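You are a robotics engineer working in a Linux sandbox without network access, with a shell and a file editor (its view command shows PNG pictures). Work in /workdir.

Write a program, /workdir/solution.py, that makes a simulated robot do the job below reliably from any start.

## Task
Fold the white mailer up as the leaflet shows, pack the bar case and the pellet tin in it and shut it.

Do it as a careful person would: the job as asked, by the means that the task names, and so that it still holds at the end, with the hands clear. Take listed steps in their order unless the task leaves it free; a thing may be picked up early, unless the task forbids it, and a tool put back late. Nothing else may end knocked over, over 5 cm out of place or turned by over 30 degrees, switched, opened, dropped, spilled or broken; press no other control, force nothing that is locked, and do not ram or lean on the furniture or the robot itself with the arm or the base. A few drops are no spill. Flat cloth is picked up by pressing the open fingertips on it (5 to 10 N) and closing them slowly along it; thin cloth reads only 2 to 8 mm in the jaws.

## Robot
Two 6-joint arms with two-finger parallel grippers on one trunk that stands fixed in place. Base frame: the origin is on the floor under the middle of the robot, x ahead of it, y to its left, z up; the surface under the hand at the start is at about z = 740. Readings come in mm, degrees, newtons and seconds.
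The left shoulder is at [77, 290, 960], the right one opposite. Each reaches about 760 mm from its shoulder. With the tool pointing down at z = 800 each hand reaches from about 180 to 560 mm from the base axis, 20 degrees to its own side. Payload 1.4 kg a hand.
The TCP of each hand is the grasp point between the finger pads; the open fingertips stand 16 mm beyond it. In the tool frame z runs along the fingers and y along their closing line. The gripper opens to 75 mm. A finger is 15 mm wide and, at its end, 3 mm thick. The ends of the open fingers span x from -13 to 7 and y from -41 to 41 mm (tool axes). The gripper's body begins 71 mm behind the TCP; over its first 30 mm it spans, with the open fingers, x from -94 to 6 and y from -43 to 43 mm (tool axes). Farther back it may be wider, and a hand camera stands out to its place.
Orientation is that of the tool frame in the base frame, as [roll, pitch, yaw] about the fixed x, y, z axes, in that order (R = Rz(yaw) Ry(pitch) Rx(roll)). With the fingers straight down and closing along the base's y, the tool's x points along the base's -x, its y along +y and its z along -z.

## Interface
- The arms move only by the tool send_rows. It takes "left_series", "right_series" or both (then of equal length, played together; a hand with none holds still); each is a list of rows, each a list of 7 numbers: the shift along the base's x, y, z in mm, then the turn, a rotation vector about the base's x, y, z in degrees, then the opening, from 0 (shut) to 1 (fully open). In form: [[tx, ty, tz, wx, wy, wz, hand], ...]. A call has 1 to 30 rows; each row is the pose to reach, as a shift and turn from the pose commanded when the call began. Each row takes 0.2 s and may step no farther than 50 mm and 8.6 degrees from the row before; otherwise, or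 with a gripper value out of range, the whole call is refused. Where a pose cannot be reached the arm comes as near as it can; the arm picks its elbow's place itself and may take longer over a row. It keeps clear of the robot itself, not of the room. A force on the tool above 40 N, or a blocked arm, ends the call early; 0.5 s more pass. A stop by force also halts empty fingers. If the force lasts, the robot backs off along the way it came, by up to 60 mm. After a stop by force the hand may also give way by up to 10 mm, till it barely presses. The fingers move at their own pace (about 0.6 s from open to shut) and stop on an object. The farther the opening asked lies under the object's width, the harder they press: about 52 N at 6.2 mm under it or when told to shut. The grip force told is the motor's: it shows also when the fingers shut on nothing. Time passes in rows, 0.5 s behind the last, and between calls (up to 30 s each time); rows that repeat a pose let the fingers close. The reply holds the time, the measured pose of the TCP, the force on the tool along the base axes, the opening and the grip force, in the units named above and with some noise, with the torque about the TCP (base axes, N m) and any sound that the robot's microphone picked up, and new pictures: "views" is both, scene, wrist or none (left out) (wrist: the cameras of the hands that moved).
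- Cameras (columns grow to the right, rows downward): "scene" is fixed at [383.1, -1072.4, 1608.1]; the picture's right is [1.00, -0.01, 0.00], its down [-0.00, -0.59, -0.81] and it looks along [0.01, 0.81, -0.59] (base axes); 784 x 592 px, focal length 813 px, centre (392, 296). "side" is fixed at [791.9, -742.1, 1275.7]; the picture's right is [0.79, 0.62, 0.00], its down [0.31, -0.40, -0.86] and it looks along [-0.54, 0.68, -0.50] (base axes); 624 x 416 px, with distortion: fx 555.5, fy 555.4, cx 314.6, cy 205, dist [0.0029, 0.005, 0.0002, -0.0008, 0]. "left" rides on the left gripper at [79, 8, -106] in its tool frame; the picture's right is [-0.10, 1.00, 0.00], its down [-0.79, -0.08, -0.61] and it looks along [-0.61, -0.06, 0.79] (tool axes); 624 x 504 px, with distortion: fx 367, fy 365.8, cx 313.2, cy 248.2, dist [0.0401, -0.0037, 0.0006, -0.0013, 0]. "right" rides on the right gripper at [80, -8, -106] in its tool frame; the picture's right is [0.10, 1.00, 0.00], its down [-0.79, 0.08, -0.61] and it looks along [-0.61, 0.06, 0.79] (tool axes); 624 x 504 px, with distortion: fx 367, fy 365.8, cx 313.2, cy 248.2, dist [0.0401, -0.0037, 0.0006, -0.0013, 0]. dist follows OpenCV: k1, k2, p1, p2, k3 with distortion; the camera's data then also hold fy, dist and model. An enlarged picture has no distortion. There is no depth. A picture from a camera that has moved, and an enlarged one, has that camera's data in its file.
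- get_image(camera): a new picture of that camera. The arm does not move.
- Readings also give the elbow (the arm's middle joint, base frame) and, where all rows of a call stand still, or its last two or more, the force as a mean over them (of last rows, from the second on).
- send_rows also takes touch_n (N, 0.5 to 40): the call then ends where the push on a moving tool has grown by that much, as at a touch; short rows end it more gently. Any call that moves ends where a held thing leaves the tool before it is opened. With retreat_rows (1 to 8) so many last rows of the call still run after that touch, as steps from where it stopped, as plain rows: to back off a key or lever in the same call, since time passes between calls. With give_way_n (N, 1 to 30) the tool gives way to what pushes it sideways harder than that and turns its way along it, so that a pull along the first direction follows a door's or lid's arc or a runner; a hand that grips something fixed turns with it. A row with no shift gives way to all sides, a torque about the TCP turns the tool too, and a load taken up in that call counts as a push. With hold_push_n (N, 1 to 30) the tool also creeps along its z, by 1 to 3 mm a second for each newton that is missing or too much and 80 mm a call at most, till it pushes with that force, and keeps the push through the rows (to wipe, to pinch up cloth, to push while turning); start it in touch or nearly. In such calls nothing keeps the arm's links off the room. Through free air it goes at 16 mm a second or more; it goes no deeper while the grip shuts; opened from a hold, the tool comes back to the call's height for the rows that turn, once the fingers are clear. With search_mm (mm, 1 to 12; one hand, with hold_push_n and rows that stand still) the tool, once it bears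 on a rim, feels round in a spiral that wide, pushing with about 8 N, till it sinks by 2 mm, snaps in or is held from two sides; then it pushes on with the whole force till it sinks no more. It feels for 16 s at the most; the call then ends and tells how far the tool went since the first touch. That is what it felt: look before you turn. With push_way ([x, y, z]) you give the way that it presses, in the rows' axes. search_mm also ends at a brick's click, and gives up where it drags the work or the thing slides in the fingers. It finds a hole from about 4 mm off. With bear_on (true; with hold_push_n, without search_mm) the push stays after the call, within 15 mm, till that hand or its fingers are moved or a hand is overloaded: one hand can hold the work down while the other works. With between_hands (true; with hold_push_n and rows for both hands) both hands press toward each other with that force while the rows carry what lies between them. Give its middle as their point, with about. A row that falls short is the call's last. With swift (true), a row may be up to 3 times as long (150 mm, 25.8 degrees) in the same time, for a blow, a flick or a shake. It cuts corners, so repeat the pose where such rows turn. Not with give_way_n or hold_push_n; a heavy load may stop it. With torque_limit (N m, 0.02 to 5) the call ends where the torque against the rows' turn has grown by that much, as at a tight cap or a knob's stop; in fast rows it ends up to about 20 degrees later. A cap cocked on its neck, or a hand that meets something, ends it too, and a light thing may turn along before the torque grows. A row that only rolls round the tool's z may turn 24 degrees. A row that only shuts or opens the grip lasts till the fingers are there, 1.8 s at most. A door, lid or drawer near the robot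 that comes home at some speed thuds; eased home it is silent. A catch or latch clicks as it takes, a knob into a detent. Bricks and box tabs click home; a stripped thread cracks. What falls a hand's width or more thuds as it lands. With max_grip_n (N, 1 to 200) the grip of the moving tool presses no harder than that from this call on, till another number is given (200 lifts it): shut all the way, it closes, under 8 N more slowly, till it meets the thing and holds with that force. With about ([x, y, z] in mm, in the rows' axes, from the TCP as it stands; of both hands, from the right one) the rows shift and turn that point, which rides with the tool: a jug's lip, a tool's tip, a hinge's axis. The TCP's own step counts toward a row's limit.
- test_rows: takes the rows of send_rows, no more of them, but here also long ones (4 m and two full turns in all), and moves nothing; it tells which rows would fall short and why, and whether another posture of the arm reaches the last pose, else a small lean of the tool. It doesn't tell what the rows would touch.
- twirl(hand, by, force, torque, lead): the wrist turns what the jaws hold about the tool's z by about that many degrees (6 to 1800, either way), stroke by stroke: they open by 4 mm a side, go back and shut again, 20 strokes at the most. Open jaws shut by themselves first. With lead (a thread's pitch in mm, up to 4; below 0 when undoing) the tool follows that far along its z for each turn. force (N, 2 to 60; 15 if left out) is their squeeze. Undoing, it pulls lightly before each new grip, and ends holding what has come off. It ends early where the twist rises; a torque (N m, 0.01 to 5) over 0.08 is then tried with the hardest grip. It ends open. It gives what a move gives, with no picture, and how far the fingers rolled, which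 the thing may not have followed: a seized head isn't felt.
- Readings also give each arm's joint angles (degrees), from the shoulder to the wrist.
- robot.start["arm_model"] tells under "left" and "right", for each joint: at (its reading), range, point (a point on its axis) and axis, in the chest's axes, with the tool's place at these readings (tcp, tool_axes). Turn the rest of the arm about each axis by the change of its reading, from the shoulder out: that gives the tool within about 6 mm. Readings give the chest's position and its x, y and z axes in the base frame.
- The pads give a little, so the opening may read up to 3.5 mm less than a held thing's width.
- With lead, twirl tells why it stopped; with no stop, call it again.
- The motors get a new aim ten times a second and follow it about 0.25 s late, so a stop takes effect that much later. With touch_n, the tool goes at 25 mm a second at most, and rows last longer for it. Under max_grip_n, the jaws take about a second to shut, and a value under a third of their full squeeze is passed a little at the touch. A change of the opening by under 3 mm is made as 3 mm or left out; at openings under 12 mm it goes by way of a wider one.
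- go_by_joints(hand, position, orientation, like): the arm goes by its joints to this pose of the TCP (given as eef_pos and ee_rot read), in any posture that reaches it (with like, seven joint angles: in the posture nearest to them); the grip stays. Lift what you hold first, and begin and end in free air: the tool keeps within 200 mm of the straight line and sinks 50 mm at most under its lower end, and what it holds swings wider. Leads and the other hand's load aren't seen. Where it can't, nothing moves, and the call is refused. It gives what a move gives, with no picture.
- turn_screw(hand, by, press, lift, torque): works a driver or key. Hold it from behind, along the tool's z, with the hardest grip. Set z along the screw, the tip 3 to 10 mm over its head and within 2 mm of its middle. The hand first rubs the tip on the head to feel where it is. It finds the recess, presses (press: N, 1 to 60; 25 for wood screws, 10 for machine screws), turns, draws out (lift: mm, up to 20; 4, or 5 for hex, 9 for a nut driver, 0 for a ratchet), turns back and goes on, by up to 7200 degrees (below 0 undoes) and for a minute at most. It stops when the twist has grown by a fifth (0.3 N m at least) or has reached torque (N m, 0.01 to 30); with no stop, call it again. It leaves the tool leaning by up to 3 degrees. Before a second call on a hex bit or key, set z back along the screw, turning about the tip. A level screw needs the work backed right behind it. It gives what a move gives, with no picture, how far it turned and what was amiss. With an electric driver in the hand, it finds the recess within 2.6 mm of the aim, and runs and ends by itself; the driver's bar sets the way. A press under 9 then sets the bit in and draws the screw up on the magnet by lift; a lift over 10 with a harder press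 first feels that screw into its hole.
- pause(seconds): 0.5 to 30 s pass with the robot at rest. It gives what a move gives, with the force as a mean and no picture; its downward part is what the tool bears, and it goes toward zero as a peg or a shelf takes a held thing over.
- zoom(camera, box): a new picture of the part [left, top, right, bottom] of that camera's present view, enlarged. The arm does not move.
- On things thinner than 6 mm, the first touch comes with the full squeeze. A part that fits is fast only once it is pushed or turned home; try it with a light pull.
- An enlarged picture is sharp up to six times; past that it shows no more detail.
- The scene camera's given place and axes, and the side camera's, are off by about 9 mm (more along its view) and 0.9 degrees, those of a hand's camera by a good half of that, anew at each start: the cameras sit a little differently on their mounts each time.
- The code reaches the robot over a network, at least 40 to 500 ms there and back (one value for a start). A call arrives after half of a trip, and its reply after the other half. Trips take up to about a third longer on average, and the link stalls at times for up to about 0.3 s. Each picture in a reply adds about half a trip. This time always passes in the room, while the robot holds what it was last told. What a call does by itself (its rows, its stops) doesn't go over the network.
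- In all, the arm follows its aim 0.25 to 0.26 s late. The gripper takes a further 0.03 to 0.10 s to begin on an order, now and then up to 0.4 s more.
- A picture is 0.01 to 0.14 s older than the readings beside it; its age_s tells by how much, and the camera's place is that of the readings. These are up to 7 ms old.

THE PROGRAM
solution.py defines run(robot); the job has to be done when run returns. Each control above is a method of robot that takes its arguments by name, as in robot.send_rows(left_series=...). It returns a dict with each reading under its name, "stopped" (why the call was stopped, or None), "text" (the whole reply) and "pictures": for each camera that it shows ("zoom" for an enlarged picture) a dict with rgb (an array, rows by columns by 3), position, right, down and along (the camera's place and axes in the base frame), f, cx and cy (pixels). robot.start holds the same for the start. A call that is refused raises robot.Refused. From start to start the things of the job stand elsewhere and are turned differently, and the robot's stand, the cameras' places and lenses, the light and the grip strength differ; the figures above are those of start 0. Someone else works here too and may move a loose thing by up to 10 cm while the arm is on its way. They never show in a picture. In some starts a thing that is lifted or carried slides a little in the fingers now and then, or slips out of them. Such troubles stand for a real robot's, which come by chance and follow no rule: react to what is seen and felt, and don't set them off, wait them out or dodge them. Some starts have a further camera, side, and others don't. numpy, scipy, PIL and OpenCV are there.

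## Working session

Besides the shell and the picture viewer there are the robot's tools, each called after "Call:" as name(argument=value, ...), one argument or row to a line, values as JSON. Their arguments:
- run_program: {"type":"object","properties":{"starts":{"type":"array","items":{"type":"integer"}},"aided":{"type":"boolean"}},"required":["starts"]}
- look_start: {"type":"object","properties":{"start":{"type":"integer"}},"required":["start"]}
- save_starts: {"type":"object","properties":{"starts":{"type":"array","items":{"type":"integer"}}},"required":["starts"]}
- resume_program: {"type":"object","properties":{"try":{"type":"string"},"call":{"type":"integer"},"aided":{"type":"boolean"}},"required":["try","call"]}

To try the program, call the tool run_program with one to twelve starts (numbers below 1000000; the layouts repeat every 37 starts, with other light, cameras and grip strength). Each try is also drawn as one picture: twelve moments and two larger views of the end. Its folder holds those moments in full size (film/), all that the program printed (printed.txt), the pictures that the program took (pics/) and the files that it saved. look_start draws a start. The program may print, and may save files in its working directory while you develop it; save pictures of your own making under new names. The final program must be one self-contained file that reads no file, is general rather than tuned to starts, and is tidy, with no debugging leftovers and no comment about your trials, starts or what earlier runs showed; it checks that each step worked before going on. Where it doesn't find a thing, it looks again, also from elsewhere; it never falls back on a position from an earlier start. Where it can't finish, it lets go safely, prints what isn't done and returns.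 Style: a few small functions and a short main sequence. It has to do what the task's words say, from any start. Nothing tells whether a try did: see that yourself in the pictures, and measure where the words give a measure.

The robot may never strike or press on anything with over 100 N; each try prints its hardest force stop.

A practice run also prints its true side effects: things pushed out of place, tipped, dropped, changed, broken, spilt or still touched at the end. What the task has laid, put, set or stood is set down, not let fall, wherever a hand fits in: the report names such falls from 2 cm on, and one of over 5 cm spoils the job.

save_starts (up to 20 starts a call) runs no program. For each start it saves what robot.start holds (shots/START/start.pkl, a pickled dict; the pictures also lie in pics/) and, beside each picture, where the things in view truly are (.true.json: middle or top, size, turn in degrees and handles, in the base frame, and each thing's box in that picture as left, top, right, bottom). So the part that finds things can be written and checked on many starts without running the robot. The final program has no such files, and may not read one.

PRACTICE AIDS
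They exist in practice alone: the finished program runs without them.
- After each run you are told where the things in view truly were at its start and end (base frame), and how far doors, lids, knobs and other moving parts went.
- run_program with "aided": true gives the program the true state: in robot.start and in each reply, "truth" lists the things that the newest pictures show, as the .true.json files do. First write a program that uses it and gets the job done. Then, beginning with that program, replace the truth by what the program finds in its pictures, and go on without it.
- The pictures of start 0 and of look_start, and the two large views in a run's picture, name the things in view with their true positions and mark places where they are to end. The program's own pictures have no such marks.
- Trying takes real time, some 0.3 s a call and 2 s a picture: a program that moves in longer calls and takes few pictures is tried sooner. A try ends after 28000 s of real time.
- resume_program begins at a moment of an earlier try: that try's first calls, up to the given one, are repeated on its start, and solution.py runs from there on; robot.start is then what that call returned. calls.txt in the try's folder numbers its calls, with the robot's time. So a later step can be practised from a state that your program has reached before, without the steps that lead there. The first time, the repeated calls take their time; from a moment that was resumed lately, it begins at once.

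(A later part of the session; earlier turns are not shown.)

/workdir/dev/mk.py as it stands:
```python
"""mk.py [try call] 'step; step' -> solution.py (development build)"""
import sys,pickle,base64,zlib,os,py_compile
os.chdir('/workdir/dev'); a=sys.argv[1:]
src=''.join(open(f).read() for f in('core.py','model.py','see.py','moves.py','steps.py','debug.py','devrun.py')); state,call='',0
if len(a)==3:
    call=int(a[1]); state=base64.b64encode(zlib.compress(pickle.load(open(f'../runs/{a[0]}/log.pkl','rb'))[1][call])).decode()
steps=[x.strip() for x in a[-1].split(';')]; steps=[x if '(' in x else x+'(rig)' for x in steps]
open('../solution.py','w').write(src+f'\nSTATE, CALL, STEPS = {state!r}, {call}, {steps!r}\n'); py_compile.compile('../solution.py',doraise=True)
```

```bash
cd /workdir/dev; cat model.py; cat steps.py
```

```text
# ---------------------------------------------------------------- the mailer

def mirrored(points, x=1, y=1):
    return [(px * x, py * y) for px, py in points]


def both_halves(points, x=1, y=1):
    return points + mirrored(points, x, y)[::-1]


def panel_table():
    """Name: parent, a point of the crease, the way out from it, outline. Flat blank, mm, x to the right, y to the lid."""
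    notch = [(11 * cos(a), 11 * sin(a) - 115) for a in (0, 35, 70)]
    tuck = [(57.5 + 25 * cos(a), 250 + 25 * sin(a)) for a in (0, 22, 45, 68, 90)]
    ear = [(95, 57.5), (141, 57.5), (145, 61.5), (145, 97.5), (120, 111.5), (95, 113)]
    wing = [(86.8, 118.5), (97, 120.5), (110, 127.5), (122, 138.5), (139, 162.5), (139, 195.5), (86.8, 213.5)]
    inner = [(166.1, 51.5), (225, 48.7), (225, 38.5), (228, 37), (228, 20), (225, 18.5)]
    table = {'base': (None, (0, 0), (1, 0), both_halves([(98.2, -54), (98.2, 54)], x=-1)),
             'front wall': ('base', (0, -54), (0, -1), both_halves([(95, -54), (95, -115)] + notch, x=-1)),
             'back wall': ('base', (0, 54), (0, 1), both_halves([(95, 54), (95, 115)], x=-1)),
             'lid': ('back wall', (0, 115), (0, 1), both_halves([(86.8, 115), (86.8, 219.5)], x=-1)),
             'tuck flap': ('lid', (0, 219.5), (0, 1), both_halves([(82.5, 219.5)] + tuck, x=-1))}
    for side, s in ('right', 1), ('left', -1):
        for name, parent, y, outline in (
                ('front ear', 'front wall', -85, mirrored(ear, y=-1)), ('back ear', 'back wall', 85, ear),
                ('lid wing', 'lid', 166, wing), ('outer wall', 'base', 0, both_halves([(98.2, 55.5), (159.3, 55.5)], y=-1)),
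                ('wall top', side + ' outer wall', 0, both_halves([(159.3, 52), (166.1, 52)], y=-1)),
                ('inner wall', side + ' wall top', 0, both_halves(inner, y=-1))):
            table[f'{side} {name}'] = (parent, (outline[0][0] * s, y), (s, 0), mirrored(outline, x=s))
    return table


HALF_CARD = 1.5
PANELS = panel_table()
SLOTS = [mirrored([(89.5, 17), (92.8, 17), (92.8, 40), (89.5, 40)], x, y) for x in (1, -1) for y in (1, -1)]
HINGES = list(PANELS)[1:]
CORNERS = [mirrored(pair, x) for x in (1, -1) for pair in (  # inner corners of the blank that face each other
    [(91, 221), (-152, -62)], [(152, 62), (-152, -62)], [(91, 221), (0, -109)])]


def panel_map():
    """The flat blank as a picture of panel numbers, two pixels a mm."""
    numbers = np.full((1200, 1200), 255, np.uint8)
    for number, outline in [*enumerate(panel[3] for panel in PANELS.values()), *((255, slot) for slot in SLOTS)]:
        cv2.fillPoly(numbers, [np.int32(np.round(2 * np.array(outline) + 600))], number)
    return numbers


def panel_at(points):
    columns, rows = np.clip(np.round(2 * points[..., :2] + 600), 0, 1199).astype(int).T
    return PANEL_MAP[rows, columns].T


def edge_points():
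    """Points along all edges of the panels: the panel's number, the point, the way out, and whether it is a cut edge."""
    found = []
    outlines = [(number, panel[3], 1) for number, panel in enumerate(PANELS.values())] + [(0, slot, -1) for slot in SLOTS]
    for number, outline, way in outlines:
        corners = np.array([(*corner, 0) for corner in outline])
        way *= np.sign(cv2.contourArea(np.float32(outline), True))
        for a, b in zip(corners, np.roll(corners, -1, 0)):
            count = max(1, int(np.linalg.norm(b - a) / 4))
            found += [(number, a + (b - a) * (i + 0.5) / count, way * unit(np.cross(b - a, UP))) for i in range(count)]
    numbers, points, outward = map(np.array, zip(*found))
    return numbers, points, outward, panel_at(points + outward) == 255


def lineage(name):
    return [name] + lineage(PANELS[name][0]) if name else []


PANEL_MAP = panel_map()
EDGES = edge_points()
MOVES_WITH = np.array([[hinge in lineage(name) for hinge in HINGES] for name in PANELS])


class Mailer:
    """The mailer with its base at x, y and yaw, and its creases folded by these angles."""

    def __init__(self, values):
        self.centre, self.yaw = vec(values[0], values[1], TABLE), values[2]
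        self.axes = turn(UP, self.yaw)
        self.x, self.y = self.axes.T[:2]
        self.folds = dict(zip(HINGES, values[3:]))
        self.frames, self.hinges = {'base': (self.axes, self.at(0, 0, HALF_CARD))}, []
        for name, angle in self.folds.items():
            parent, crease, out, _ = PANELS[name]
            axes, shift = self.frames[parent]
            crease, axis = vec(*crease, 0), vec(out[1], -out[0], 0)
            own = axes @ turn(axis, angle)
            self.frames[name] = own, shift + (axes - own) @ crease
            self.hinges.append((shift + axes @ crease, axes @ axis))

    def folded(self, folds):
        return Mailer(np.r_[self.centre[:2], self.yaw, list((self.folds | folds).values())])

    def at(self, x, y, z=0):
        return self.centre + self.axes @ vec(x, y, z)

    def on(self, panel, x, y, z=0):
        """Where the point x, y of the flat blank has got to, z above the middle of the card."""
        axes, shift = self.frames[panel]
        return shift + axes @ vec(x, y, z)

    def cover(self, eye, points):
        """How far the first panel on each line of sight lies in front of its point (very negative: there is none)."""
        axes, shifts = map(np.array, zip(*self.frames.values()))
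        start = np.einsum('kij,ki->kj', axes, eye - shifts)[:, None]
        way = (points - eye) @ axes
        share = -start[..., 2] / (way[..., 2] + 1e-9)
        hit = (panel_at(start + share[..., None] * way) == np.arange(len(axes))[:, None]) & (share > 0)
        return np.where(hit, 1 - share, -9).max(0) * np.linalg.norm(points - eye, axis=1)


# ---------------------------------------------------------------- folding

class Crease:
    """A crease through point; out is the way that its flap lies before folding, toward the way that it folds."""

    def __init__(self, point, out, toward=UP):
        self.point, self.out, self.toward = point, out, toward
        self.axis = np.cross(out, toward)

    def along(self, angle):
        return cos(angle) * self.out + sin(angle) * self.toward

    def at(self, angle, radius):
        return self.point + radius * self.along(angle)

    def hand(self, angle):
        """Tool axes with the fingers along the flap at this angle, pointing at the crease, and the camera toward the robot."""
        x, z = -np.sign(self.axis[0]) * self.axis, -self.along(angle)
        return np.column_stack([x, np.cross(z, x), z])

    @property
    def outer_finger(self):
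        return 1 if self.hand(90)[:, 1] @ self.out > 0 else -1

    def push(self, angle, radius, axes, force, width=0, finger=0):
        """A fingertip on the flap's outer face, pushing square to it."""
        normal = self.along(angle + 90)
        return Aim(self.at(angle, radius) - 3 * normal, axes, width, force * normal, finger)


def hands_for(rig, crease):
    """The hand on the flap's side, which works it, and the other one, which holds."""
    return rig.arms if crease.out[1] > 0 else rig.arms[::-1]


def carry_edge(rig, arm, crease, length, thrust, lift, top):
    """Nothing fits under a flat flap: a finger, set down by its edge, pushes against it and takes it up by friction."""
    height = arm.tip(arm.aim.finger)[2] - crease.point[2]
    edge = lambda angle, force: arm.aim._replace(point=crease.at(angle, length) + height * UP, force=force)
    rig.move(arm, edge(0, -crease.out - 3 * UP), edge(0, -thrust * crease.out - 3 * UP), step=10)
    status(rig, 'pushed')
    arc = lambda a: edge(a, -thrust * crease.along(a) + lift * min(1, a / 15) * crease.along(a + 90))
    rig.move(arm, *map(arc, np.linspace(0, top, 7)[1:]), step=12)
    status(rig, 'carried')
    rig.move(arm, edge(top, NONE), shifted(edge(top, NONE), 20 * crease.along(top)), step=20)


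def sweep_over(rig, arm, crease, radius, extra):
    """Pushes a wall over as far as it goes, so that it springs back to nearly upright."""
    hand = lambda a: crease.hand(np.interp(a, (50, 110, 150), (32, 44, 52)))
    force = lambda a: np.interp(a, (80, 110, 130, 150), (4.6, 4.6 + extra, 6 + extra, 12 + extra))
    for angles in range(20, 71, 10), range(80, 121, 10), range(130, 151, 10):
        rig.move(arm, *[crease.push(a, radius, hand(a), force(a)) for a in angles], step=12)
        status(rig, 'swept')
    rig.move(arm, *[crease.push(a, radius, hand(a), max(0, a - 90) / 20) for a in (140, 120, 100, 80, 60)], step=20)


def crack_lid(rig):
    box = rig.box
    lid = Crease(box.at(0, 115, HALF_CARD), box.y)
    worker, holder = hands_for(rig, lid)
    aims = {worker: Aim(box.at(0, 286), lid.hand(73), 75, -3 * UP, lid.outer_finger), holder: Aim(box.at(0, 20, 3), lid.hand(115), 0, -20 * UP)}
    rig.swing(*[(arm, raised(aim, 50)) for arm, aim in aims.items()])
    press(rig, aims)
    carry_edge(rig, worker, lid, 160, 9, 1.4, 52)
    lift_off(rig, holder, by=60)
    status(rig, 'gap')


def fold_front(rig):
    box = rig.box
    front = Crease(box.at(35 * np.sign(box.x[0]), -54, HALF_CARD), -box.y)
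    worker, holder = hands_for(rig, front)
    tip, before = Aim(box.at(0, 165, 3), front.hand(95), 0, -5 * UP), Aim(front.at(2, 85), front.hand(32))
    rig.move(holder, raised(holder.aim, 20))
    rig.swing((worker, raised(before, 50)), (holder, raised(tip, 90)))
    press(rig, {holder: tip, worker: before}, 50)
    status(rig, 'tipped')
    rig.move(worker, before._replace(point=front.at(4, 42)), step=15)
    hold = Aim(box.at(0, 22, 3), front.hand(122), 0, -20 * UP)
    rig.move(holder, raised(tip, 2), raised(tip, 70), raised(hold, 60))
    status(rig, 'dropped')
    press(rig, {holder: hold})
    status(rig, 'held')
    sweep_over(rig, worker, front, 49, 0.5)
    draw_off(rig, holder, worker)
    status(rig, 'front free')
    survey(rig, {'front wall': 78, 'lid': 15})
    status(rig, 'seen')


def fold_back(rig):
    box = rig.box
    back = Crease(box.at(0, 54, HALF_CARD), box.y)
    worker, holder = hands_for(rig, back)
    lid = Crease(box.at(0, 115, HALF_CARD), box.y)
    hold, before = Aim(box.at(0, -19, 3), back.hand(106), 0, -20 * UP), Aim(lid.at(2, 180), lid.hand(32))
    rig.swing((worker, raised(before, 70)), (holder, raised(hold, 90)))
    press(rig, {holder: hold, worker: before})
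    rig.move(worker, *[lid.push(a, r, before.axes, a / 70) for a, r in ((4, 140), (25, 130), (50, 120), (72, 110))], step=25)
    status(rig, 'lid up')
    rig.move(worker, *[lid.push(a, r, before.axes, 1.5) for a, r in ((72, 60), (70, 25))], back.push(10, 58, before.axes, 2), step=20)
    status(rig, 'under')
    sweep_over(rig, worker, back, 43, 1)
    rig.together({worker: [shifted(worker.aim, 60 * box.y - 25 * UP), Aim(box.at(0, 290, 15), before.axes)], holder: [raised(hold, 2), raised(hold, 110)]})
    rig.move(worker, raised(worker.aim, 150), step=45)
    status(rig, 'back free')
    survey(rig, {'back wall': 76, 'lid': -15, 'right back ear': -9, 'left back ear': -9})
    status(rig, 'seen')


def carry_box(rig, arm, goal):
    """Takes the box by its front wall and slides it to this x, y and yaw."""
    start, folds = rig.belief.values[:3], rig.belief.values[3:]
    goal = goal + (0, 0, 360 * round((start[2] - goal[2]) / 360))
    camera = min(-1, 1, key=lambda way: way * (rig.box.x + Mailer(np.r_[goal, folds]).x) @ vec(1, -arm.side, 0))
    places = [Mailer(np.r_[start + s * (goal - start), folds]) for s in np.linspace(0, 1, 5)]
    path = [Aim(box.on('front wall', 0, -82), tool(camera * box.x, camera * box.x, 20), 0) for box in places]
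    grip = within_reach(arm, path[0]._replace(width=50), raised(path[0], 80))[0]
    path = [aim._replace(axes=turn(UP, box.yaw - start[2]) @ grip.axes) for aim, box in zip(path, places)]
    rig.swing(*[(each, raised(grip, 80) if each is arm else rest_aim(each)) for each in rig.arms])
    rig.move(arm, raised(grip, 20), grip)
    rig.move(arm, path[0], hold=4, max_grip_n=20)
    status(rig, 'gripped')
    rig.move(arm, *[raised(aim, 3) for aim in path], path[-1], step=20)
    rig.belief.values[:3] = goal
    status(rig, 'carried')
    rig.move(arm, path[-1]._replace(width=50), hold=1, max_grip_n=200)
    lift_off(rig, arm, by=110)


def face_box(rig):
    """Turns the box till its front is toward the robot."""
    carry_box(rig, rig.left if rig.box.y[1] > 0 else rig.right, vec(360, 0, -90))
    survey(rig)
    status(rig, 'seen')


def outward(box, arm):
    return -arm.side * box.x


def hold_base(rig, arm, force):
    out = outward(rig.box, arm)
    return Aim(rig.box.at(0, 0, 3) + 35 * out, turn(rig.box.x, 10) @ tool(out, out, 30), 0, -force * UP)


def ear_path(box, arm, wall):
    """The fingertips' way round an ear's crease, low down. The springy wall gives way, first inward and then outward."""
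    out, path = outward(box, arm), []
    for angle, force in (-50, 0), (-5, 1.5), (25, 2), (50, 2), (75, 2), (100, 2), (125, 2), (150, 3):
        bent = box.folded({wall: np.interp(angle, (-50, -5, 50, 150), (85, 89, 87, 72))})
        ear = Crease(bent.on(wall, -95 * arm.side, 70 * PANELS[wall][2][1]), out, bent.frames[wall][0][:, 2])
        path.append(ear.push(angle, 39, tool(-out - 0.2 * box.y, out, 40), force))
    return path


def fold_ears(rig, worker, holder):
    """Pushes the two ears on the worker's side round, far into the box."""
    box, hold = rig.box, hold_base(rig, holder, 12)
    out, paths = outward(box, worker), [ear_path(box, worker, wall) for wall in ('front wall', 'back wall')]
    clear = lambda aim: shifted(aim, (170 - (aim.point - box.centre) @ out) * out + 5 * UP)
    rig.swing((holder, raised(hold, 110)), (worker, raised(clear(paths[0][0]), 50)))
    press(rig, {holder: hold})
    for path in paths:
        rig.move(worker, clear(path[0]), path[0])
        rig.move(worker, *path, step=12)
        status(rig, 'ear')
        rig.move(worker, *[shifted(aim, NONE) for aim in path[-2:2:-1]], clear(path[3]))
    draw_off(rig, holder, worker, by=100)
    status(rig, 'ears free')
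    survey(rig, {f'{worker.name} {wall} ear': 75 for wall in ('front', 'back')})
    status(rig, 'seen')


def fold_side(rig, worker, holder):
    """Raises a side wall, rolls it over the ears and pinches it till its tabs are in."""
    box, hold = rig.box, hold_base(rig, holder, 18)
    out = outward(box, worker)
    foot = Crease(box.at(-98.2 * worker.side, 0, HALF_CARD), out)
    edge = Aim(foot.at(0, 139) - HALF_CARD * UP, foot.hand(73), 75, -3 * UP, foot.outer_finger)
    rig.swing((holder, raised(hold, 110)), (worker, raised(edge, 50)))
    press(rig, {holder: hold, worker: edge})
    carry_edge(rig, worker, foot, 127, 7, 1.2, 55)
    top, inner = Crease(foot.at(90, 61) - 10 * box.y, out), -foot.outer_finger
    lean = lambda angle, back: turn(-box.x, -back) @ foot.hand(angle)
    rig.move(worker, Aim(foot.at(25, 180), foot.hand(45)), Aim(foot.at(5, 150), foot.hand(35)), foot.push(7, 105, foot.hand(35), 0))
    status(rig, 'under')
    rig.move(worker, *[foot.push(a, 105, lean(35 + a / 4, a / 5), 1.4, 0, inner) for a in (30, 50, 70, 88)], step=20)
    status(rig, 'up')
    rig.move(worker, *[top.push(a, 45, lean(h, 20), 3, w, inner) for a, h, w in ((110, 65, 20), (135, 75, 50), (160, 85, 75), (180, 90, 75))], step=15)
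    status(rig, 'over')
    rig.move(worker, *[top.push(a, 44, lean(90, 20), 3, w, inner) for a, w in ((195, 75), (210, 75), (225, 66))], step=10)
    status(rig, 'down')
    pinch = Aim(top.point - 3.4 * out - 38 * UP, lean(90, 20), 45, -2 * UP)
    rig.move(worker, pinch, pinch._replace(width=25), hold=1)
    status(rig, 'closing')
    rig.move(worker, pinch._replace(width=0), hold=5, max_grip_n=25)
    status(rig, 'pinched')
    rig.move(worker, pinch._replace(width=50), hold=1, max_grip_n=200)
    status(rig, 'opened')
    draw_off(rig, holder, worker, by=100)
    status(rig, 'side free')
    survey(rig, {f'{worker.name} {part}': 90 for part in ('outer wall', 'wall top', 'inner wall', 'front ear', 'back ear')} | {'front wall': 85, 'back wall': 85})
    status(rig, 'seen')
```

```bash
cd /workdir/dev; cat see.py; cat moves.py
```

```text
# ---------------------------------------------------------------- seeing

def sample(image, pixels):
    if pixels.size == 0:
        return pixels[..., 0]
    return cv2.remap(image, np.float32(pixels), None, cv2.INTER_LINEAR)


class View:
    """A picture, sorted into white card, wooden table and black robot, and the camera that took it."""

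    def __init__(self, picture, arm=None):
        self.lens, self.arm = picture, arm
        self.eye, self.axes = vec(*picture['position']), np.transpose([picture[k] for k in ('right', 'down', 'along')])
        self.given = self.eye, self.axes
        self.rgb = cv2.GaussianBlur(np.float32(picture['rgb']), (0, 0), 0.8) + 1
        red, blue = self.rgb[..., 0], self.rgb[..., 2]
        self.light, self.pale = np.log(blue), np.log(blue / red)
        self.card = np.float32((blue > 0.77 * red) & (red > 70))
        self.wood = np.float32((blue < 0.73 * red) & (red > 70))
        self.blue = np.float32((blue > 1.5 * red) & (blue > 45))
        dark = cv2.morphologyEx(np.float32((self.rgb.max(2) < 70) & (red < blue + 13)), cv2.MORPH_OPEN, np.ones((11, 11)))
        self.clear = 1 - cv2.dilate(dark, np.ones((7, 7)))

    def project(self, points):
        local = (points - self.eye) @ self.axes
        x, y = (np.clip(local[..., i] / np.maximum(local[..., 2], 1), -1.5, 1.5) for i in (0, 1))
        k1, k2, p1, p2, k3 = np.zeros(5) if self.lens.get('dist') is None else self.lens['dist']
        r = x * x + y * y
        radial = 1 + k1 * r + k2 * r ** 2 + k3 * r ** 3
        x, y = x * radial + 2 * p1 * x * y + p2 * (r + 2 * x * x), y * radial + p1 * (r + 2 * y * y) + 2 * p2 * x * y
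        return np.stack([self.lens['f'] * x + self.lens['cx'], self.lens.get('fy', self.lens['f']) * y + self.lens['cy']], -1)

    def gradient(self, points, directions):
        """How many pixels each point moves along its direction in the picture for a mm along x, y and z."""
        return np.column_stack([((self.project(points + e) - self.project(points - e)) * directions).sum(1) / 2 for e in np.eye(3)])

    def from_above(self, image, centre, cells, cell, height=0):
        """The image laid on a level square grid round centre; rows go along y and columns along x."""
        x, y = np.meshgrid(*[np.arange(-cells, cells + 1.0) * cell] * 2)
        return sample(image, self.project(np.dstack([x + centre[0], y + centre[1], 0 * x + TABLE + height])))

    def edges(self, box, wanted=None):
        """Points of the mailer where bright card should give way to something darker, with their pixels and ways out."""
        panels, points, out, cut = (column if wanted is None else column[wanted[EDGES[0]]] for column in EDGES)
        axes, shifts = (np.array(part)[panels] for part in zip(*box.frames.values()))
        points, out = shifts + np.einsum('nij,nj->ni', axes, points), np.einsum('nij,nj->ni', axes, out)
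        distance = np.linalg.norm(self.eye - points, axis=1)
        sight = (self.eye - points) / distance[:, None]
        facing, end_on = (axes[..., 2] * sight).sum(1), (out * sight).sum(1)
        face = np.sign(facing)[:, None] * axes[..., 2]
        points, across = points + HALF_CARD * face, out * abs(facing)[:, None] - face * end_on[:, None]
        pixels = self.project(points)
        normals = (self.project(points + np.cross(out, face)) - pixels) @ [[0, 1], [-1, 0]]
        normals *= np.sign(((self.project(points + across) - pixels) * normals).sum(1))[:, None]
        normals /= np.linalg.norm(normals, axis=1)[:, None] + 1e-9
        cut = cut & (2 * HALF_CARD * end_on * self.lens['f'] / distance > 1.5)
        outline = (abs(facing) > 0.2) & (box.cover(self.eye, points + 5 * across) < -999)
        use = (cut | outline) & (sample(self.clear, pixels[None])[0] > 0.99) & (box.cover(self.eye, points + 0.5 * (face + out)) < 0)
        return panels[use], points[use], pixels[use], normals[use]

    def nearest_edges(self, pixels, normals, reach):
        """For each pixel, how far along its normal the card ends, and whether it does end within reach."""
        steps = np.arange(-reach - 0.5, reach + 0.6, 0.5)
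        starts = [pixels + along * normals @ [[0, 1], [-1, 0]] for along in (-2.5, 0, 2.5)]
        line = lambda image, by: sum(sample(image, start[:, None] + (steps + by)[:, None] * normals[:, None]) for start in starts) / 3
        drop = np.maximum(line(self.light, -1) - line(self.light, 1), 1.3 * (line(self.pale, -1) - line(self.pale, 1)))
        on_card = np.clip(1 + 3 * (line(self.pale, -2) + 0.26), 0, 1)
        score = np.minimum(drop, 0.5 + drop / 9) * on_card * line(self.clear, 3) * np.exp(-0.5 * (steps / reach) ** 2)
        rows, best = np.arange(len(pixels)), score[:, 1:-1].argmax(1) + 1
        before, peak, after = (drop[rows, best + i] for i in (-1, 0, 1))
        return steps[best] + 0.25 * np.clip((after - before) / (2 * peak - before - after + 1e-6), -2, 2), score[rows, best] > 0.1

    def fingertips(self, guesses):
        """The pixels of the ends of the dark fingers, which point up in a hand's picture."""
        found = []
        for column, row in guesses.astype(int) - 36:
            window = cv2.resize(self.rgb[row:row + 84, column:column + 72, 0], None, fx=4, fy=4, interpolation=cv2.INTER_CUBIC)
            count, parts = cv2.connectedComponents(np.uint8(window < np.percentile(window, (5, 70)).mean()))
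            rows, columns = np.nonzero(parts == 1 + np.bincount(parts[-1], minlength=count + 1)[1:].argmax())
            if len(rows) == 0 or rows.min() == 0:
                return np.full((2, 2), np.nan)
            found.append((column + columns[rows < rows.min() + 14].mean() / 4 - 0.4, row + rows.min() / 4 - 0.4))
        return np.array(found)


def match_shape(view, evidence, centre, height, solids, yaws, reach, cell):
    """Slides and turns a shape, given as convex solids about centre, over a view of the level at this height.
    Gives the x, y and yaw where the evidence is for it inside and against it just outside, and how well it fits."""
    origin, best = vec(centre[0], centre[1], TABLE), (-np.inf, None)
    cells, slack = int(max(np.linalg.norm(solid, axis=1).max() for solid in solids) * 1.2 / cell) + 8, int(reach / cell)
    evidence = view.from_above(evidence, centre, cells + slack, cell, height)
    for yaw in yaws:
        shape, band = np.zeros((2 * cells + 1,) * 2, np.float32), np.ones((11, 11))
        for solid in solids:
            rays = origin + solid @ turn(UP, yaw).T - view.eye
            shadow = view.eye - origin + rays * (TABLE + height - view.eye[2]) / np.minimum(rays[:, 2:], -10)
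            cv2.fillConvexPoly(shape, cv2.convexHull(np.int32(16 * (shadow[:, :2] / cell + cells))), 1, shift=4)
        shape = 2 * shape - cv2.dilate(shape, band) - 0.7 * cv2.erode(shape, band)
        _, score, _, found = cv2.minMaxLoc(cv2.matchTemplate(evidence, shape, cv2.TM_CCORR) / abs(shape).sum())
        if score > best[0]:
            best = score, np.r_[origin[:2] + (np.array(found) - slack) * cell, yaw]
    return best


def match_mailer(view, values, turns, reach):
    box = Mailer(np.r_[0, 0, 0, values[3:]])
    panels = [np.array([box.on(name, *corner) - box.centre for corner in panel[3]]) for name, panel in PANELS.items()]
    return match_shape(view, view.card - view.wood, values, 0, panels, values[2] + turns, reach, 4)


class Belief:
    """What the hands' pictures have shown so far. A Kalman filter over the mailer's place and folds and, for each arm,
    its joint offsets, the error in its camera's mount and the camera's wobble in the present picture."""

    PLACE, BOX = np.arange(3), np.arange(3 + len(HINGES))
    ARM = {'left': len(BOX) + np.arange(18).reshape(3, 6), 'right': len(BOX) + np.arange(18, 36).reshape(3, 6)}

    def __init__(self):
        arm = np.repeat([1.2, 2.5, 4, 0.5, 1, 1], 3)
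        self.spread = np.diag(np.r_[np.full(len(self.BOX), 0.1), arm, arm] ** 2)
        self.values = np.zeros(len(self.spread))

    def forget(self, indices, values, doubt):
        self.values[indices] = values
        self.spread[indices], self.spread[:, indices] = 0, 0
        self.spread[indices, indices] = np.square(doubt)

    def place_camera(self, view):
        """Puts the camera of a hand's view where it is believed to be; gives the hand's TCP, axes and Jacobian."""
        arm, (eye, camera) = view.arm, view.given
        arm.offsets, mount, wobble = self.values[self.ARM[arm.name]]
        read_at, read_axes, _ = arm.forward(arm.joints)
        at, axes, jacobian = arm.forward(arm.joints + arm.offsets)
        view.axes = axes @ read_axes.T @ camera @ from_rotvec((mount + wobble)[3:])
        view.eye = at + axes @ read_axes.T @ (eye + camera @ (mount + wobble)[:3] - read_at)
        return at, axes, jacobian

    def slopes(self, view, points, directions, panels=None):
        """How each point's pixel moves along its direction with each value. Points without panels ride with the hand."""
        joints, mount, wobble = self.ARM[view.arm.name]
        gradients, slopes = view.gradient(points, directions), np.zeros((len(points), len(self.values)))
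        about = lambda pivot: np.radians(np.cross(points - pivot, gradients))
        slopes[:, mount] = -np.hstack([gradients @ view.axes, about(view.eye) @ view.axes])
        if panels is not None:
            (tcp, _, jacobian), box = self.place_camera(view), Mailer(self.values)
            folds = np.column_stack([about(pivot) @ axis for pivot, axis in box.hinges]) * MOVES_WITH[panels]
            slopes[:, self.BOX] = np.hstack([gradients[:, :2], about(box.centre)[:, 2:], folds])
            slopes[:, joints] = -np.radians(gradients) @ jacobian[:3] - about(tcp) @ jacobian[3:]
            slopes[:, wobble] = slopes[:, mount]
        return slopes

    def begin(self, view):
        """Takes up a new view, and learns how the camera sits on the hand from the ends of the open fingers."""
        self.forget(self.ARM[view.arm.name][2], 0, np.repeat([0.5, 0.12], 3))
        tcp, axes, _ = self.place_camera(view)
        tips = np.array([tcp + axes @ vec(7, way * (view.arm.width / 2 + 2), 16) for way in (-1, 1)])
        misses = view.fingertips(view.project(tips)) - view.project(tips)
        if abs(misses[0] - misses[1]).max() < 20 and np.linalg.norm(misses) < 4 + 30 * self.spread[(self.ARM[view.arm.name][1, 2],) * 2] ** 0.5:
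            slopes = self.slopes(view, np.repeat(tips, 2, 0), np.tile(np.eye(2), (2, 1))) / 1.5
            self.spread = np.linalg.inv(np.linalg.inv(self.spread) + slopes.T @ slopes)
            self.values += self.spread @ slopes.T @ misses.ravel() / 1.5
        self.place_camera(view)

    def update(self, views, guess, reaches):
        """Fits all values to the edges in these views, from this guess at the mailer's, looking ever less far for them."""
        prior, certainty = self.values.copy(), np.linalg.inv(self.spread)
        self.values[self.BOX] = guess
        for reach in reaches:
            information, pull, scale = certainty.copy(), certainty @ (prior - self.values), max(1.5, reach / 2)
            for view in views:
                self.place_camera(view)
                panels, points, pixels, normals = view.edges(Mailer(self.values))
                misses, found = view.nearest_edges(pixels, normals, reach)
                weights = found / (1 + (misses / scale) ** 2) ** 2 / (1.5 * scale) ** 2
                slopes = self.slopes(view, points, normals, panels)
                information += slopes.T * weights @ slopes
                pull += slopes.T @ (weights * misses)
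            self.values += np.linalg.solve(information, pull)
        self.spread = np.linalg.inv(information)
        for view in views:
            self.place_camera(view)


def support(views, values, reach=2, wanted=None):
    """For each panel, how many edge points the views should show and how many of them they do show."""
    box, counts = Mailer(values), np.zeros((2, len(PANELS)))
    for view in views:
        panels, _, pixels, normals = view.edges(box, wanted)
        counts += [np.bincount(panels, weights, len(PANELS)) for weights in (None, view.nearest_edges(pixels, normals, reach)[1])]
    return counts


def scan_folds(views, values, expected):
    """The values with each of these creases, one after another, at the angle that the views bear out best."""
    values, indices = values.copy(), [HINGES.index(name) for name in expected]
    for done, (index, usual) in enumerate(zip(indices, expected.values())):
        settled = MOVES_WITH[:, index] & ~MOVES_WITH[:, indices[done + 1:]].any(1)
        angles, scores = np.arange(min(usual, 30) - 45, 130, 4), []
        for values[3 + index] in angles:
            sought, met = support(views, values, 3, settled).sum(1)
            scores.append(met - 0.4 * sought - 0.05 * abs(values[3 + index] - usual))
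        values[3 + index] = angles[np.argmax(scores)]
    return values


Item = namedtuple('Item', 'name width solid turns colour')
CASE = Item('bar case', 43, np.array([(x, y, z) for x in (-63, 63) for y in (-21.5, 21.5) for z in (0, 17)]), np.arange(-90, 90, 3), 'blue')
TIN = Item('pellet tin', 52, np.array([26 * heading(a) + 17 * UP for a in range(0, 360, 10)]), np.zeros(1), 'card')


def match_item(view, item, centre, reach, box):
    """The x, y and yaw at which a view shows the item, or None. The mailer is blotted out."""
    evidence = getattr(view, item.colour) - view.wood
    for name, panel in PANELS.items():
        cv2.fillPoly(evidence, [np.int32(view.project(np.array([box.on(name, *corner) for corner in panel[3]])))], 0)
    score, place = match_shape(view, evidence, centre, 17, [item.solid], item.turns, reach, 3)
    if score > (0.45 if item is CASE else 0.6):
        return match_shape(view, evidence, place, 17, [item.solid], place[2] + item.turns[::6] / 20, 8, 1)[1]


# ---------------------------------------------------------------- moves

def shifted(aim, by):
    return aim._replace(point=aim.point + by, force=NONE, torque=NONE)


def raised(aim, by):
    return shifted(aim, by * UP)


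def backed(aim, by):
    return shifted(aim, -by * aim.axes[:, 2])


def level(v):
    return unit(vec(v[0], v[1], 0))


def within_reach(arm, *aims):
    """These aims, with the wrist leant toward the shoulder, or from it, as far as it takes to reach them all."""
    axis = np.cross(UP, arm.pivots[0] - aims[0].point)
    for tilt in sorted(range(-20, 46, 5), key=abs):
        leant = [aim._replace(axes=turn(axis, tilt) @ aim.axes) for aim in aims]
        if all(map(arm.reaches, leant)):
            return leant
    return aims


def press(rig, aims, height=30):
    """Brings each arm down from above and leans it on its aim."""
    rig.together({arm: [raised(aim, height), raised(aim, 15), raised(aim, 1), aim._replace(force=aim.force / 2), aim] for arm, aim in aims.items()})


def lift_off(rig, *arms, by=40):
    rig.together({arm: [raised(arm.aim, 2), raised(arm.aim, by)] for arm in arms})


def draw_off(rig, *arms, by=70):
    """Takes the hands up from the work and apart."""
    rig.together({arm: [raised(arm.aim, 2), raised(arm.aim, by), *within_reach(arm, shifted(arm.aim, vec(0, 60 * arm.side, by + 20)))] for arm in arms}, step=45)


def watch_aim(rig, arm):
    """High up on the arm's own side of the mailer, with the camera looking across it."""
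    box = rig.box
    x, y, _ = np.mean([box.on(name, *np.mean(panel[3], 0)) for name, panel in PANELS.items()], 0)
    own = vec(0, arm.side, 0)
    return within_reach(arm, Aim(vec(np.clip(x, 300, 430), y + 150 * arm.side, TABLE + 255), tool(own, own, 8), 75))[0]


def look(rig, arm):
    view = View(rig.robot.get_image(camera=arm.name)['pictures'][arm.name], arm)
    rig.belief.begin(view)
    return view


def track(rig, views, expected, doubt, turns=0):
    """Fits the belief to these views, if they show the mailer. It may have slid by doubt and turned by turns, and the
    creases named in expected may have been folded, most likely to these angles."""
    belief = deepcopy(rig.belief)
    folds, guess = [3 + HINGES.index(name) for name in expected], belief.values[belief.BOX]
    guess[folds] = list(expected.values())
    if turns:
        guess[:3] = max((match_mailer(view, guess, np.arange(-turns, turns + 1, 2), 60 + 3 * doubt) for view in views), key=lambda m: m[0])[1]
    if doubt:
        belief.forget(belief.BOX, guess, np.r_[doubt, doubt, doubt / 4, np.where(guess[3:], 3, 0.5)])
    belief.forget(folds, guess[folds], 10)
    rough = deepcopy(belief)
    rough.update(views, scan_folds(views, guess, expected), (20, 12, 8, 5))
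    belief.update(views, scan_folds(views, rough.values[belief.BOX], expected), (8, 6, 4, 3, 3))
    sought, met = support(views, belief.values).sum(1)
    shown = met > max(50, 0.6 * sought)
    status(rig, f'met {met:.0f}/{sought:.0f}', not shown)
    if shown:
        rig.belief = belief
    for view in views:
        rig.belief.place_camera(view)
    return shown


def survey(rig, expected={}, doubt=10):
    """Looks at the mailer from both sides."""
    rig.swing(*[(arm, watch_aim(rig, arm)) for arm in rig.arms])
    views = [look(rig, arm) for arm in rig.arms]
    if not (track(rig, views, expected, doubt) or track(rig, views, expected, 40, 90)):
        raise Failed('the mailer was lost from sight')
    return rig.box


def find_blank(rig):
    """Finds the blank, and learns where the hands truly are by looking at it in several postures."""
    scene, flat = View(rig.robot.start['pictures']['scene']), np.r_[400, np.zeros(18)]
    rig.belief.forget(rig.belief.PLACE, match_mailer(scene, flat, np.arange(0, 360, 4), 300)[1], (60, 60, 10))
    for camera, tilt, height in (90, 8, 255), (130, 35, 130), (180, 0, 130), (180, 52, 70):
        x, y, _ = rig.box.at(0, 50)
        rig.swing(*[(arm, *within_reach(arm, Aim(vec(np.clip(x - 30, 300, 420), y + (100 + height / 5) * arm.side, TABLE + height),
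                                                 tool(heading(camera * arm.side), vec(0, arm.side, 0), tilt), 75))) for arm in rig.arms])
        for arm in rig.arms:
            track(rig, [look(rig, arm)], {}, 0, 14)
    survey(rig, doubt=0)
    status(rig, 'calibrated')


def rest_aim(arm):
    return Aim(vec(340, 330 * arm.side, 930), tool(heading(180), vec(0, arm.side, 0), 10), 75)


def find_item(rig, arm, item, place):
    """Looks for the item with the hand's camera: at place, where it was last seen, and then all over the arm's side."""
    spots = [(x, y * arm.side) for y in (330, 150, 480) for x in (400, 580, 280)]
    for x, y, *_ in [place] * (place is not None) + spots:
        home = arm.pivots[0] - (x, y, arm.pivots[0][2])
        rig.swing((arm, Aim(vec(x, y, TABLE + 185) + max(70, np.linalg.norm(home) - 400) * unit(home), tool(home), 75)))
        found = match_item(look(rig, arm), item, (x, y), 170, rig.box)
        if found is not None:
            return found
    raise Failed(f'the {item.name} was not found')


def plan_grasp(arm, item, place):
    """The most upright grasp across the item that the arm can reach, or None."""
    home = level(arm.pivots[0] - place)
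    cameras = [heading(place[2] + a) for a in (range(0, 360, 15) if item is TIN else (0, 180))]
    for tilt in 0, 10, -10, 20, -20, 30, -30:
        for camera in sorted(cameras, key=lambda c: -c @ home):
            aim = Aim(vec(place[0], place[1], TABLE + 2 + abs(tilt) / 8), tool(camera, camera, tilt), 75)
            if arm.reaches(aim) and arm.reaches(backed(aim, 80)):
                return aim


def draw_near(rig, arm, item, place):
    """Hooks a finger over the far edge of the item and draws it toward the shoulder."""
    home = level(arm.pivots[0] - place)
    edge = vec(place[0], place[1], TABLE + 3) - home * (20 + max(item.solid @ turn(UP, place[2]).T @ -home))
    aim = Aim(edge, tool(home, home, 44), 0)
    rig.swing((arm, raised(aim, 50)))
    rig.move(arm, aim, aim._replace(point=edge + 150 * home, force=2 * home - 2 * UP), step=15)
    lift_off(rig, arm, by=60)
    return place + 130 * home


def pick_up(rig, arm, item, place):
    """Grips the item where it lies."""
    for _ in range(6):
        place = find_item(rig, arm, item, place)
        aim = plan_grasp(arm, item, place)
        if aim is None:
            place = draw_near(rig, arm, item, place)
            continue
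        rig.swing((arm, backed(aim, 80)))
        closer = match_item(look(rig, arm), item, place, 15, rig.box)
        status(rig, f'{item.name} {place.round()} {closer}')
        if closer is None or abs((closer[2] - place[2] + 90) % 180 - 90) > 8:
            continue
        aim = shifted(aim, (closer - place) * (1, 1, 0))
        rig.move(arm, backed(aim, 30), backed(aim, 8), aim)
        rig.move(arm, aim._replace(width=0), hold=4, max_grip_n=25)
        if abs(arm.width - item.width + 1) < 5:
            return
        rig.move(arm, aim, raised(aim, 60))
    raise Failed(f'the {item.name} could not be picked up')


def set_down(rig, arm, aim, width=75):
    rig.move(arm, raised(aim, 6), aim._replace(force=-2 * UP), step=15)
    rig.move(arm, aim._replace(width=width), hold=2, max_grip_n=200)


def park(rig, arm, item):
    """Moves the item, just above the table, out to where it is not in the way of the folding."""
    scene = View(rig.robot.get_image(camera='scene')['pictures']['scene'])
    pick_up(rig, arm, item, match_item(scene, item, (430, 300 * arm.side), 330, rig.box))
    grasp, spot = arm.aim, vec(380, 480 * arm.side, arm.aim.point[2])
    here, there = (np.degrees(np.arctan2(*(p - arm.pivots[0])[1::-1])) for p in (grasp.point, spot))
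    aim = grasp._replace(point=spot, axes=turn(UP, there - here) @ grasp.axes)
    rig.move(arm, raised(grasp, 13), step=7)
    rig.move(arm, raised(aim, 13), step=25)
    set_down(rig, arm, aim)
    lift_off(rig, arm, by=70)
    rig.swing((arm, watch_aim(rig, arm)))
    rig.parked[item.name] = spot


def pinch_path(arm, places, own, other):
    """Aims for a fingertip that pushes into one corner of the blank, toward the other hand, as it goes through these places."""
    for side in 1, -1:
        path = []
        for before, box in zip(places[:1] + places, places):
            inward, way = unit(box.at(*other) - box.at(*own)), box.at(*own) - before.at(*own)
            force = 1.5 * way / (np.linalg.norm(way) + 2) + inward - 2.5 * UP
            path += within_reach(arm, Aim(box.at(*own) + 8 * inward, tool(side * arm.side * np.cross(inward, UP)), 0, force))
            if inward[1] * arm.side > -0.55 or not arm.reaches(path[-1]):
                break
        else:
            return path


def plan_slide(rig, goal):
    """The two hands' paths that take the blank as far as they can toward this x, y and yaw, and where it then lies."""
    start, folds = rig.belief.values[:3], rig.belief.values[3:]
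    for share in 1, 0.7, 0.4:
        places = [Mailer(np.r_[start + s * (goal - start), folds]) for s in np.linspace(0, share, 7)]
        for corners in sorted(CORNERS, key=lambda pair: -min(box.at(*corner)[0] for corner in pair for box in places)):
            corners = sorted(corners, key=lambda corner: -rig.box.at(*corner)[1])
            paths = {arm: pinch_path(arm, places, *corners[::arm.side]) for arm in rig.arms}
            if all(paths.values()):
                return paths, start + share * (goal - start)
    raise Failed('the blank lies out of reach')


def slide_blank(rig, goal):
    """Pinches the blank between the two hands, by two inner corners, and slides it."""
    paths, end = plan_slide(rig, goal)
    across = unit(paths[rig.left][0].point - paths[rig.right][0].point)
    outside = {arm: path[0]._replace(point=path[0].point + 21 * arm.side * across, force=-2.5 * UP) for arm, path in paths.items()}
    rig.swing(*[(arm, raised(aim, 50)) for arm, aim in outside.items()])
    press(rig, outside)
    rig.together({arm: path[:1] for arm, path in paths.items()}, step=12)
    status(rig, 'pinched')
    rig.together({arm: [*path[1:], path[-1]._replace(force=-UP)] for arm, path in paths.items()}, step=20)
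    rig.belief.values[:3] = end
    status(rig, 'carried')
    draw_off(rig, *rig.arms)


def line_up(rig):
    """Turns the blank till its lid points to the left or the right, and brings it before the robot."""
    yaw = 180 * round(rig.box.yaw / 180)
    goal = vec(np.clip(rig.box.centre[0] - 15, 340, 410), -40 * cos(yaw), yaw)
    for _ in range(5):
        if (abs(rig.belief.values[:3] - goal) < (30, 45, 7)).all():
            return
        slide_blank(rig, goal)
        survey(rig)
        status(rig, 'slid')
    raise Failed('the blank could not be lined up')
```

```bash
cd /workdir/dev; export OMP_NUM_THREADS=1; python3 mk.py 020_start25 75 'fold_back; face_box; fold_ears(rig,rig.right,rig.left); fold_ears(rig,rig.left,rig.right); fold_side(rig,rig.right,rig.left)'; ls ../runs ../runs/020_start25
```

```text
../runs:
003_start4
004_start0
005_start29
006_start13
006_start24
006_start29
007_start18
007_start24
007_start29
008_start13
008_start18
008_start24
009_start13
009_start18
009_start24
010_start24
011_start24
012_start24
013_start13
013_start24
013_start31
014_start13
014_start24
014_start31
015_start24
015_start31
016_start31
017_start11
018_start11
018_start13
019_start25
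019_start32
019_start8
020_start25

../runs/020_start25:
calls.txt
film
film.png
log.pkl
pics
printed.txt
solution.py
```

Call:
resume_program(
  try="020_start25",
  call=75,
  aided=true,
)

```text
start 25: the program ran to its end; ended at 299 s after 62 calls; force stops 0; side effects: none; picture: runs/021_start25/film.png
truly, at the start (base frame, mm): white mailer middle [407.0, -8.0, 741.0], turned -83.0 degrees; bar case middle [676.0, 225.0, 748.0], turned 100.0 degrees; white mailer inside top [411.0, -7.0, 743.0], turned -83.0 degrees; pellet tin middle [322.0, -237.0, 748.0], turned -14.0 degrees; white mailer right front ear middle [339.0, -135.0, 741.0], turned to -0.0 degrees (shut 90.0, open 0.0); white mailer front wall middle [324.0, -18.0, 741.0], turned to 0.0 degrees (shut 90.0, open 0.0); white mailer right outer wall middle [423.0, -136.0, 741.0], turned to -0.0 degrees (shut 90.0, open 0.0); white mailer right wall top middle [427.0, -169.0, 741.0], turned to 0.0 degrees (shut 90.0, open 0.0); white mailer right inner wall middle [431.0, -202.0, 741.0], turned to 0.0 degrees (shut 90.0, open 0.0); white mailer right back ear middle [504.0, -116.0, 741.0], turned to 0.0 degrees (shut 90.0, open 0.0); white mailer back wall middle [492.0, 2.0, 741.0], turned to -0.0 degrees (shut 90.0, open 0.0); white mailer left front ear middle [311.0, 100.0, 741.0], turned to -0.0 degrees (shut 90.0, open 0.0); white mailer left outer wall middle [392.0, 120.0, 741.0], turned to -0.0 degrees (shut 90.0, open 0.0); white mailer right lid wing middle [587.0, -96.0, 741.0], turned to 0.0 degrees (shut 90.0, open 0.0); white mailer left wall top middle [388.0, 154.0, 741.0], turned to 0.0 degrees (shut 90.0, open 0.0); white mailer left back ear middle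 [476.0, 120.0, 741.0], turned to 0.0 degrees (shut 90.0, open 0.0)
truly, at the end (base frame, mm): white mailer middle [364.0, -2.0, 741.0], turned -90.0 degrees; bar case middle [387.0, 473.0, 748.0], turned 137.0 degrees; white mailer inside top [368.0, -2.0, 743.0], turned -90.0 degrees; pellet tin middle [388.0, -483.0, 748.0], turned -57.0 degrees; white mailer right lid wing middle [488.0, -111.0, 827.0], turned to 0.0 degrees (shut 90.0, open 0.0); white mailer left lid wing middle [489.0, 107.0, 827.0], turned to 0.0 degrees (shut 90.0, open 0.0); white mailer tuck flap middle [522.0, -2.0, 899.0], turned to 0.3 degrees (shut 90.0, open 0.0); white mailer right back ear middle [437.0, -120.0, 765.0], turned to 16.5 degrees (shut 90.0, open 0.0); white mailer right front ear middle [320.0, -99.0, 778.0], turned to 83.7 degrees (shut 90.0, open 0.0); white mailer left front ear middle [320.0, 95.0, 778.0], turned to 84.3 degrees (shut 90.0, open 0.0); white mailer left back ear middle [437.0, 116.0, 764.0], turned to 14.4 degrees (shut 90.0, open 0.0); white mailer lid middle [488.0, -2.0, 827.0], turned to 26.2 degrees (shut 90.0, open 0.0); white mailer right wall top middle [364.0, -165.0, 742.0], turned to 3.8 degrees (shut 90.0, open 0.0); white mailer left wall top middle [364.0, 161.0, 742.0], turned to -0.0 degrees (shut 90.0, open 0.0); white mailer left outer wall middle [364.0, 127.0, 742.0], turned to 0.0 degrees (shut 90.0, open 0.0); white mailer right outer wall middle [364.0, -131.0, 742.0], turned to 0.0 degrees (shut 90.0, open 0.0)
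truly, parts that move: white mailer right front ear turns from 90 (shut) to 0 (open) degrees: -0 at the start, -17.6 to 162.4 on the way, 83.7 at the end; white mailer front wall turns from 90 (shut) to 0 (open) degrees: 0 at the start, 0 to 143.4 on the way, 66.5 at the end; white mailer right outer wall turns from 90 (shut) to 0 (open) degrees: -0 at the start, -0.1 to 0.6 on the way, 0 at the end; white mailer right wall top turns from 90 (shut) to 0 (open) degrees: 0 at the start, 0 to 3.8 on the way, 3.8 at the end; white mailer right inner wall turns from 90 (shut) to 0 (open) degrees: 0 at the start, -1.6 to 0 on the way, -1.6 at the end; white mailer right back ear turns from 90 (shut) to 0 (open) degrees: 0 at the start, 0 to 16.5 on the way, 16.5 at the end; white mailer back wall turns from 90 (shut) to 0 (open) degrees: -0 at the start, -0.3 to 94.1 on the way, 38.5 at the end; white mailer left front ear turns from 90 (shut) to 0 (open) degrees: -0 at the start, -17.6 to 163.9 on the way, 84.3 at the end
lid up: box 388,-34,360 FW82 lid15 | at393,-36,0 FW78 TF2 LFE-6 RFE-6 BW12 lid54 | L 1,155,109 e 1,3,3 F -1,-2,-1 | R -3,-20,1 e -3,-1,-2 F 0,-0,-22
under: at394,-37,0 BW4 lid52 | L 1,116,11 e 1,4,2 F 3,-4,-1
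swept: at394,-39,0 BW58 lid29 | L 1,73,42 e 1,2,2 F -1,-5,2 | R -2,-22,1 e -2,-3,-2 F 1,1,-23
swept: BW94 lid23 | L -2,46,29 e -2,11,-11 F -0,-7,-2
swept: at394,-40,0 BW77 lid25 | L -6,47,2 e -6,28,-24 F 2,-12,-12
back free: TF0 BW43 | R 2,-19,113 e 2,0,-0 F 0,-0,0
seen: box 389,-39,360 FW80 BW46 lid22 RBE-3 LBE-3 | | R 0,-96,255 e 2,2,-0 F -1,1,1
== 88 fold_back(rig)
gripped: FW89 BW41 | L -1,-58,26 e -1,1,-3 F -0,0,-0 w2
carried: box 360,0,270 FW80 BW46 lid22 RBE-3 LBE-3 | at364,-1,-90 tilt4 FW85 | L 1,-57,31 e 1,2,2 F -1,0,-1 w2
seen: box 359,1,270 FW78 BW42 lid24 RFE-6 LFE-6 | at363,-1,-90 tilt0 FW78
== 97 face_box(rig)
ear: at364,-1,-90 FW66 RFE162 | L -33,-4,5 e 2,-4,2 F 1,3,-18 | R 62,-49,21 e -0,-11,-2 F -0,-1,0
ear: RFE84 BW37 RBE11 | R 60,52,28 e -3,14,4 F -0,1,-1
ears free: RBE16 | L -94,1,122 e 1,1,-1 F -1,-1,1 | R 233,27,144 e 3,-0,0 F 2,2,0
seen: box 359,1,270 FW66 BW37 lid26 RFE84 RBE17 LFE-6 |
== 109 fold_ears(rig,rig.right,rig.left)
ear: LFE164 | L -62,-50,20 e 0,-12,-3 F -0,-1,-0 | R 34,-3,5 e -1,-3,2 F -2,2,-17
ear: LFE84 LBE12 | L -62,51,27 e 1,13,4 F 0,1,-1
ears free: LBE14 | L -229,27,144 e 1,0,0 F -1,2,0 | R 97,0,123 e 2,0,0 F 0,-1,0
seen: box 359,-1,270 FW67 BW38 lid27 RFE85 RBE17 LFE84 LBE17 |
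== 121 fold_ears(rig,rig.left,rig.right)
pushed: | L -38,-7,3 e -3,-7,-0 F 2,2,-26 | R 220,0,0 e -6,0,1 F -6,-1,-3
carried: RWT4 RIW-2 | R 148,0,98 e -23,0,-5 F -0,-0,0
under: | R 204,-2,10 e 1,-2,-1 F -0,-2,1
up: | R 99,-3,109 e -6,-3,3 F -0,1,1
over: | R 61,-18,58 e 8,-8,-8 F -1,-0,0
down: | R 85,-23,23 e 20,-13,-11 F 0,-0,0 w66
closing: RFE80 | R 101,-15,19 e 6,-5,-6 F -0,1,-0 w25
pinched: at364,-2,-90 RFE88 | R 93,-12,19 e -2,-2,-6 F -0,0,-0 w2
opened: RFE84 | R 97,-15,18 e 2,-5,-7 F -0,0,0 w50
side free: | L -93,-2,123 e 2,-2,-0 F -1,-2,-0 | R 155,-10,146 e 1,0,1 F 0,-1,0 w50
seen: box 359,-0,270 FW67 BW38 lid26 RFE85 RBE88 ROW89 RWT90 RIW90 LFE85 LBE14 |
== 137 fold_side(rig,rig.right,rig.left)
```

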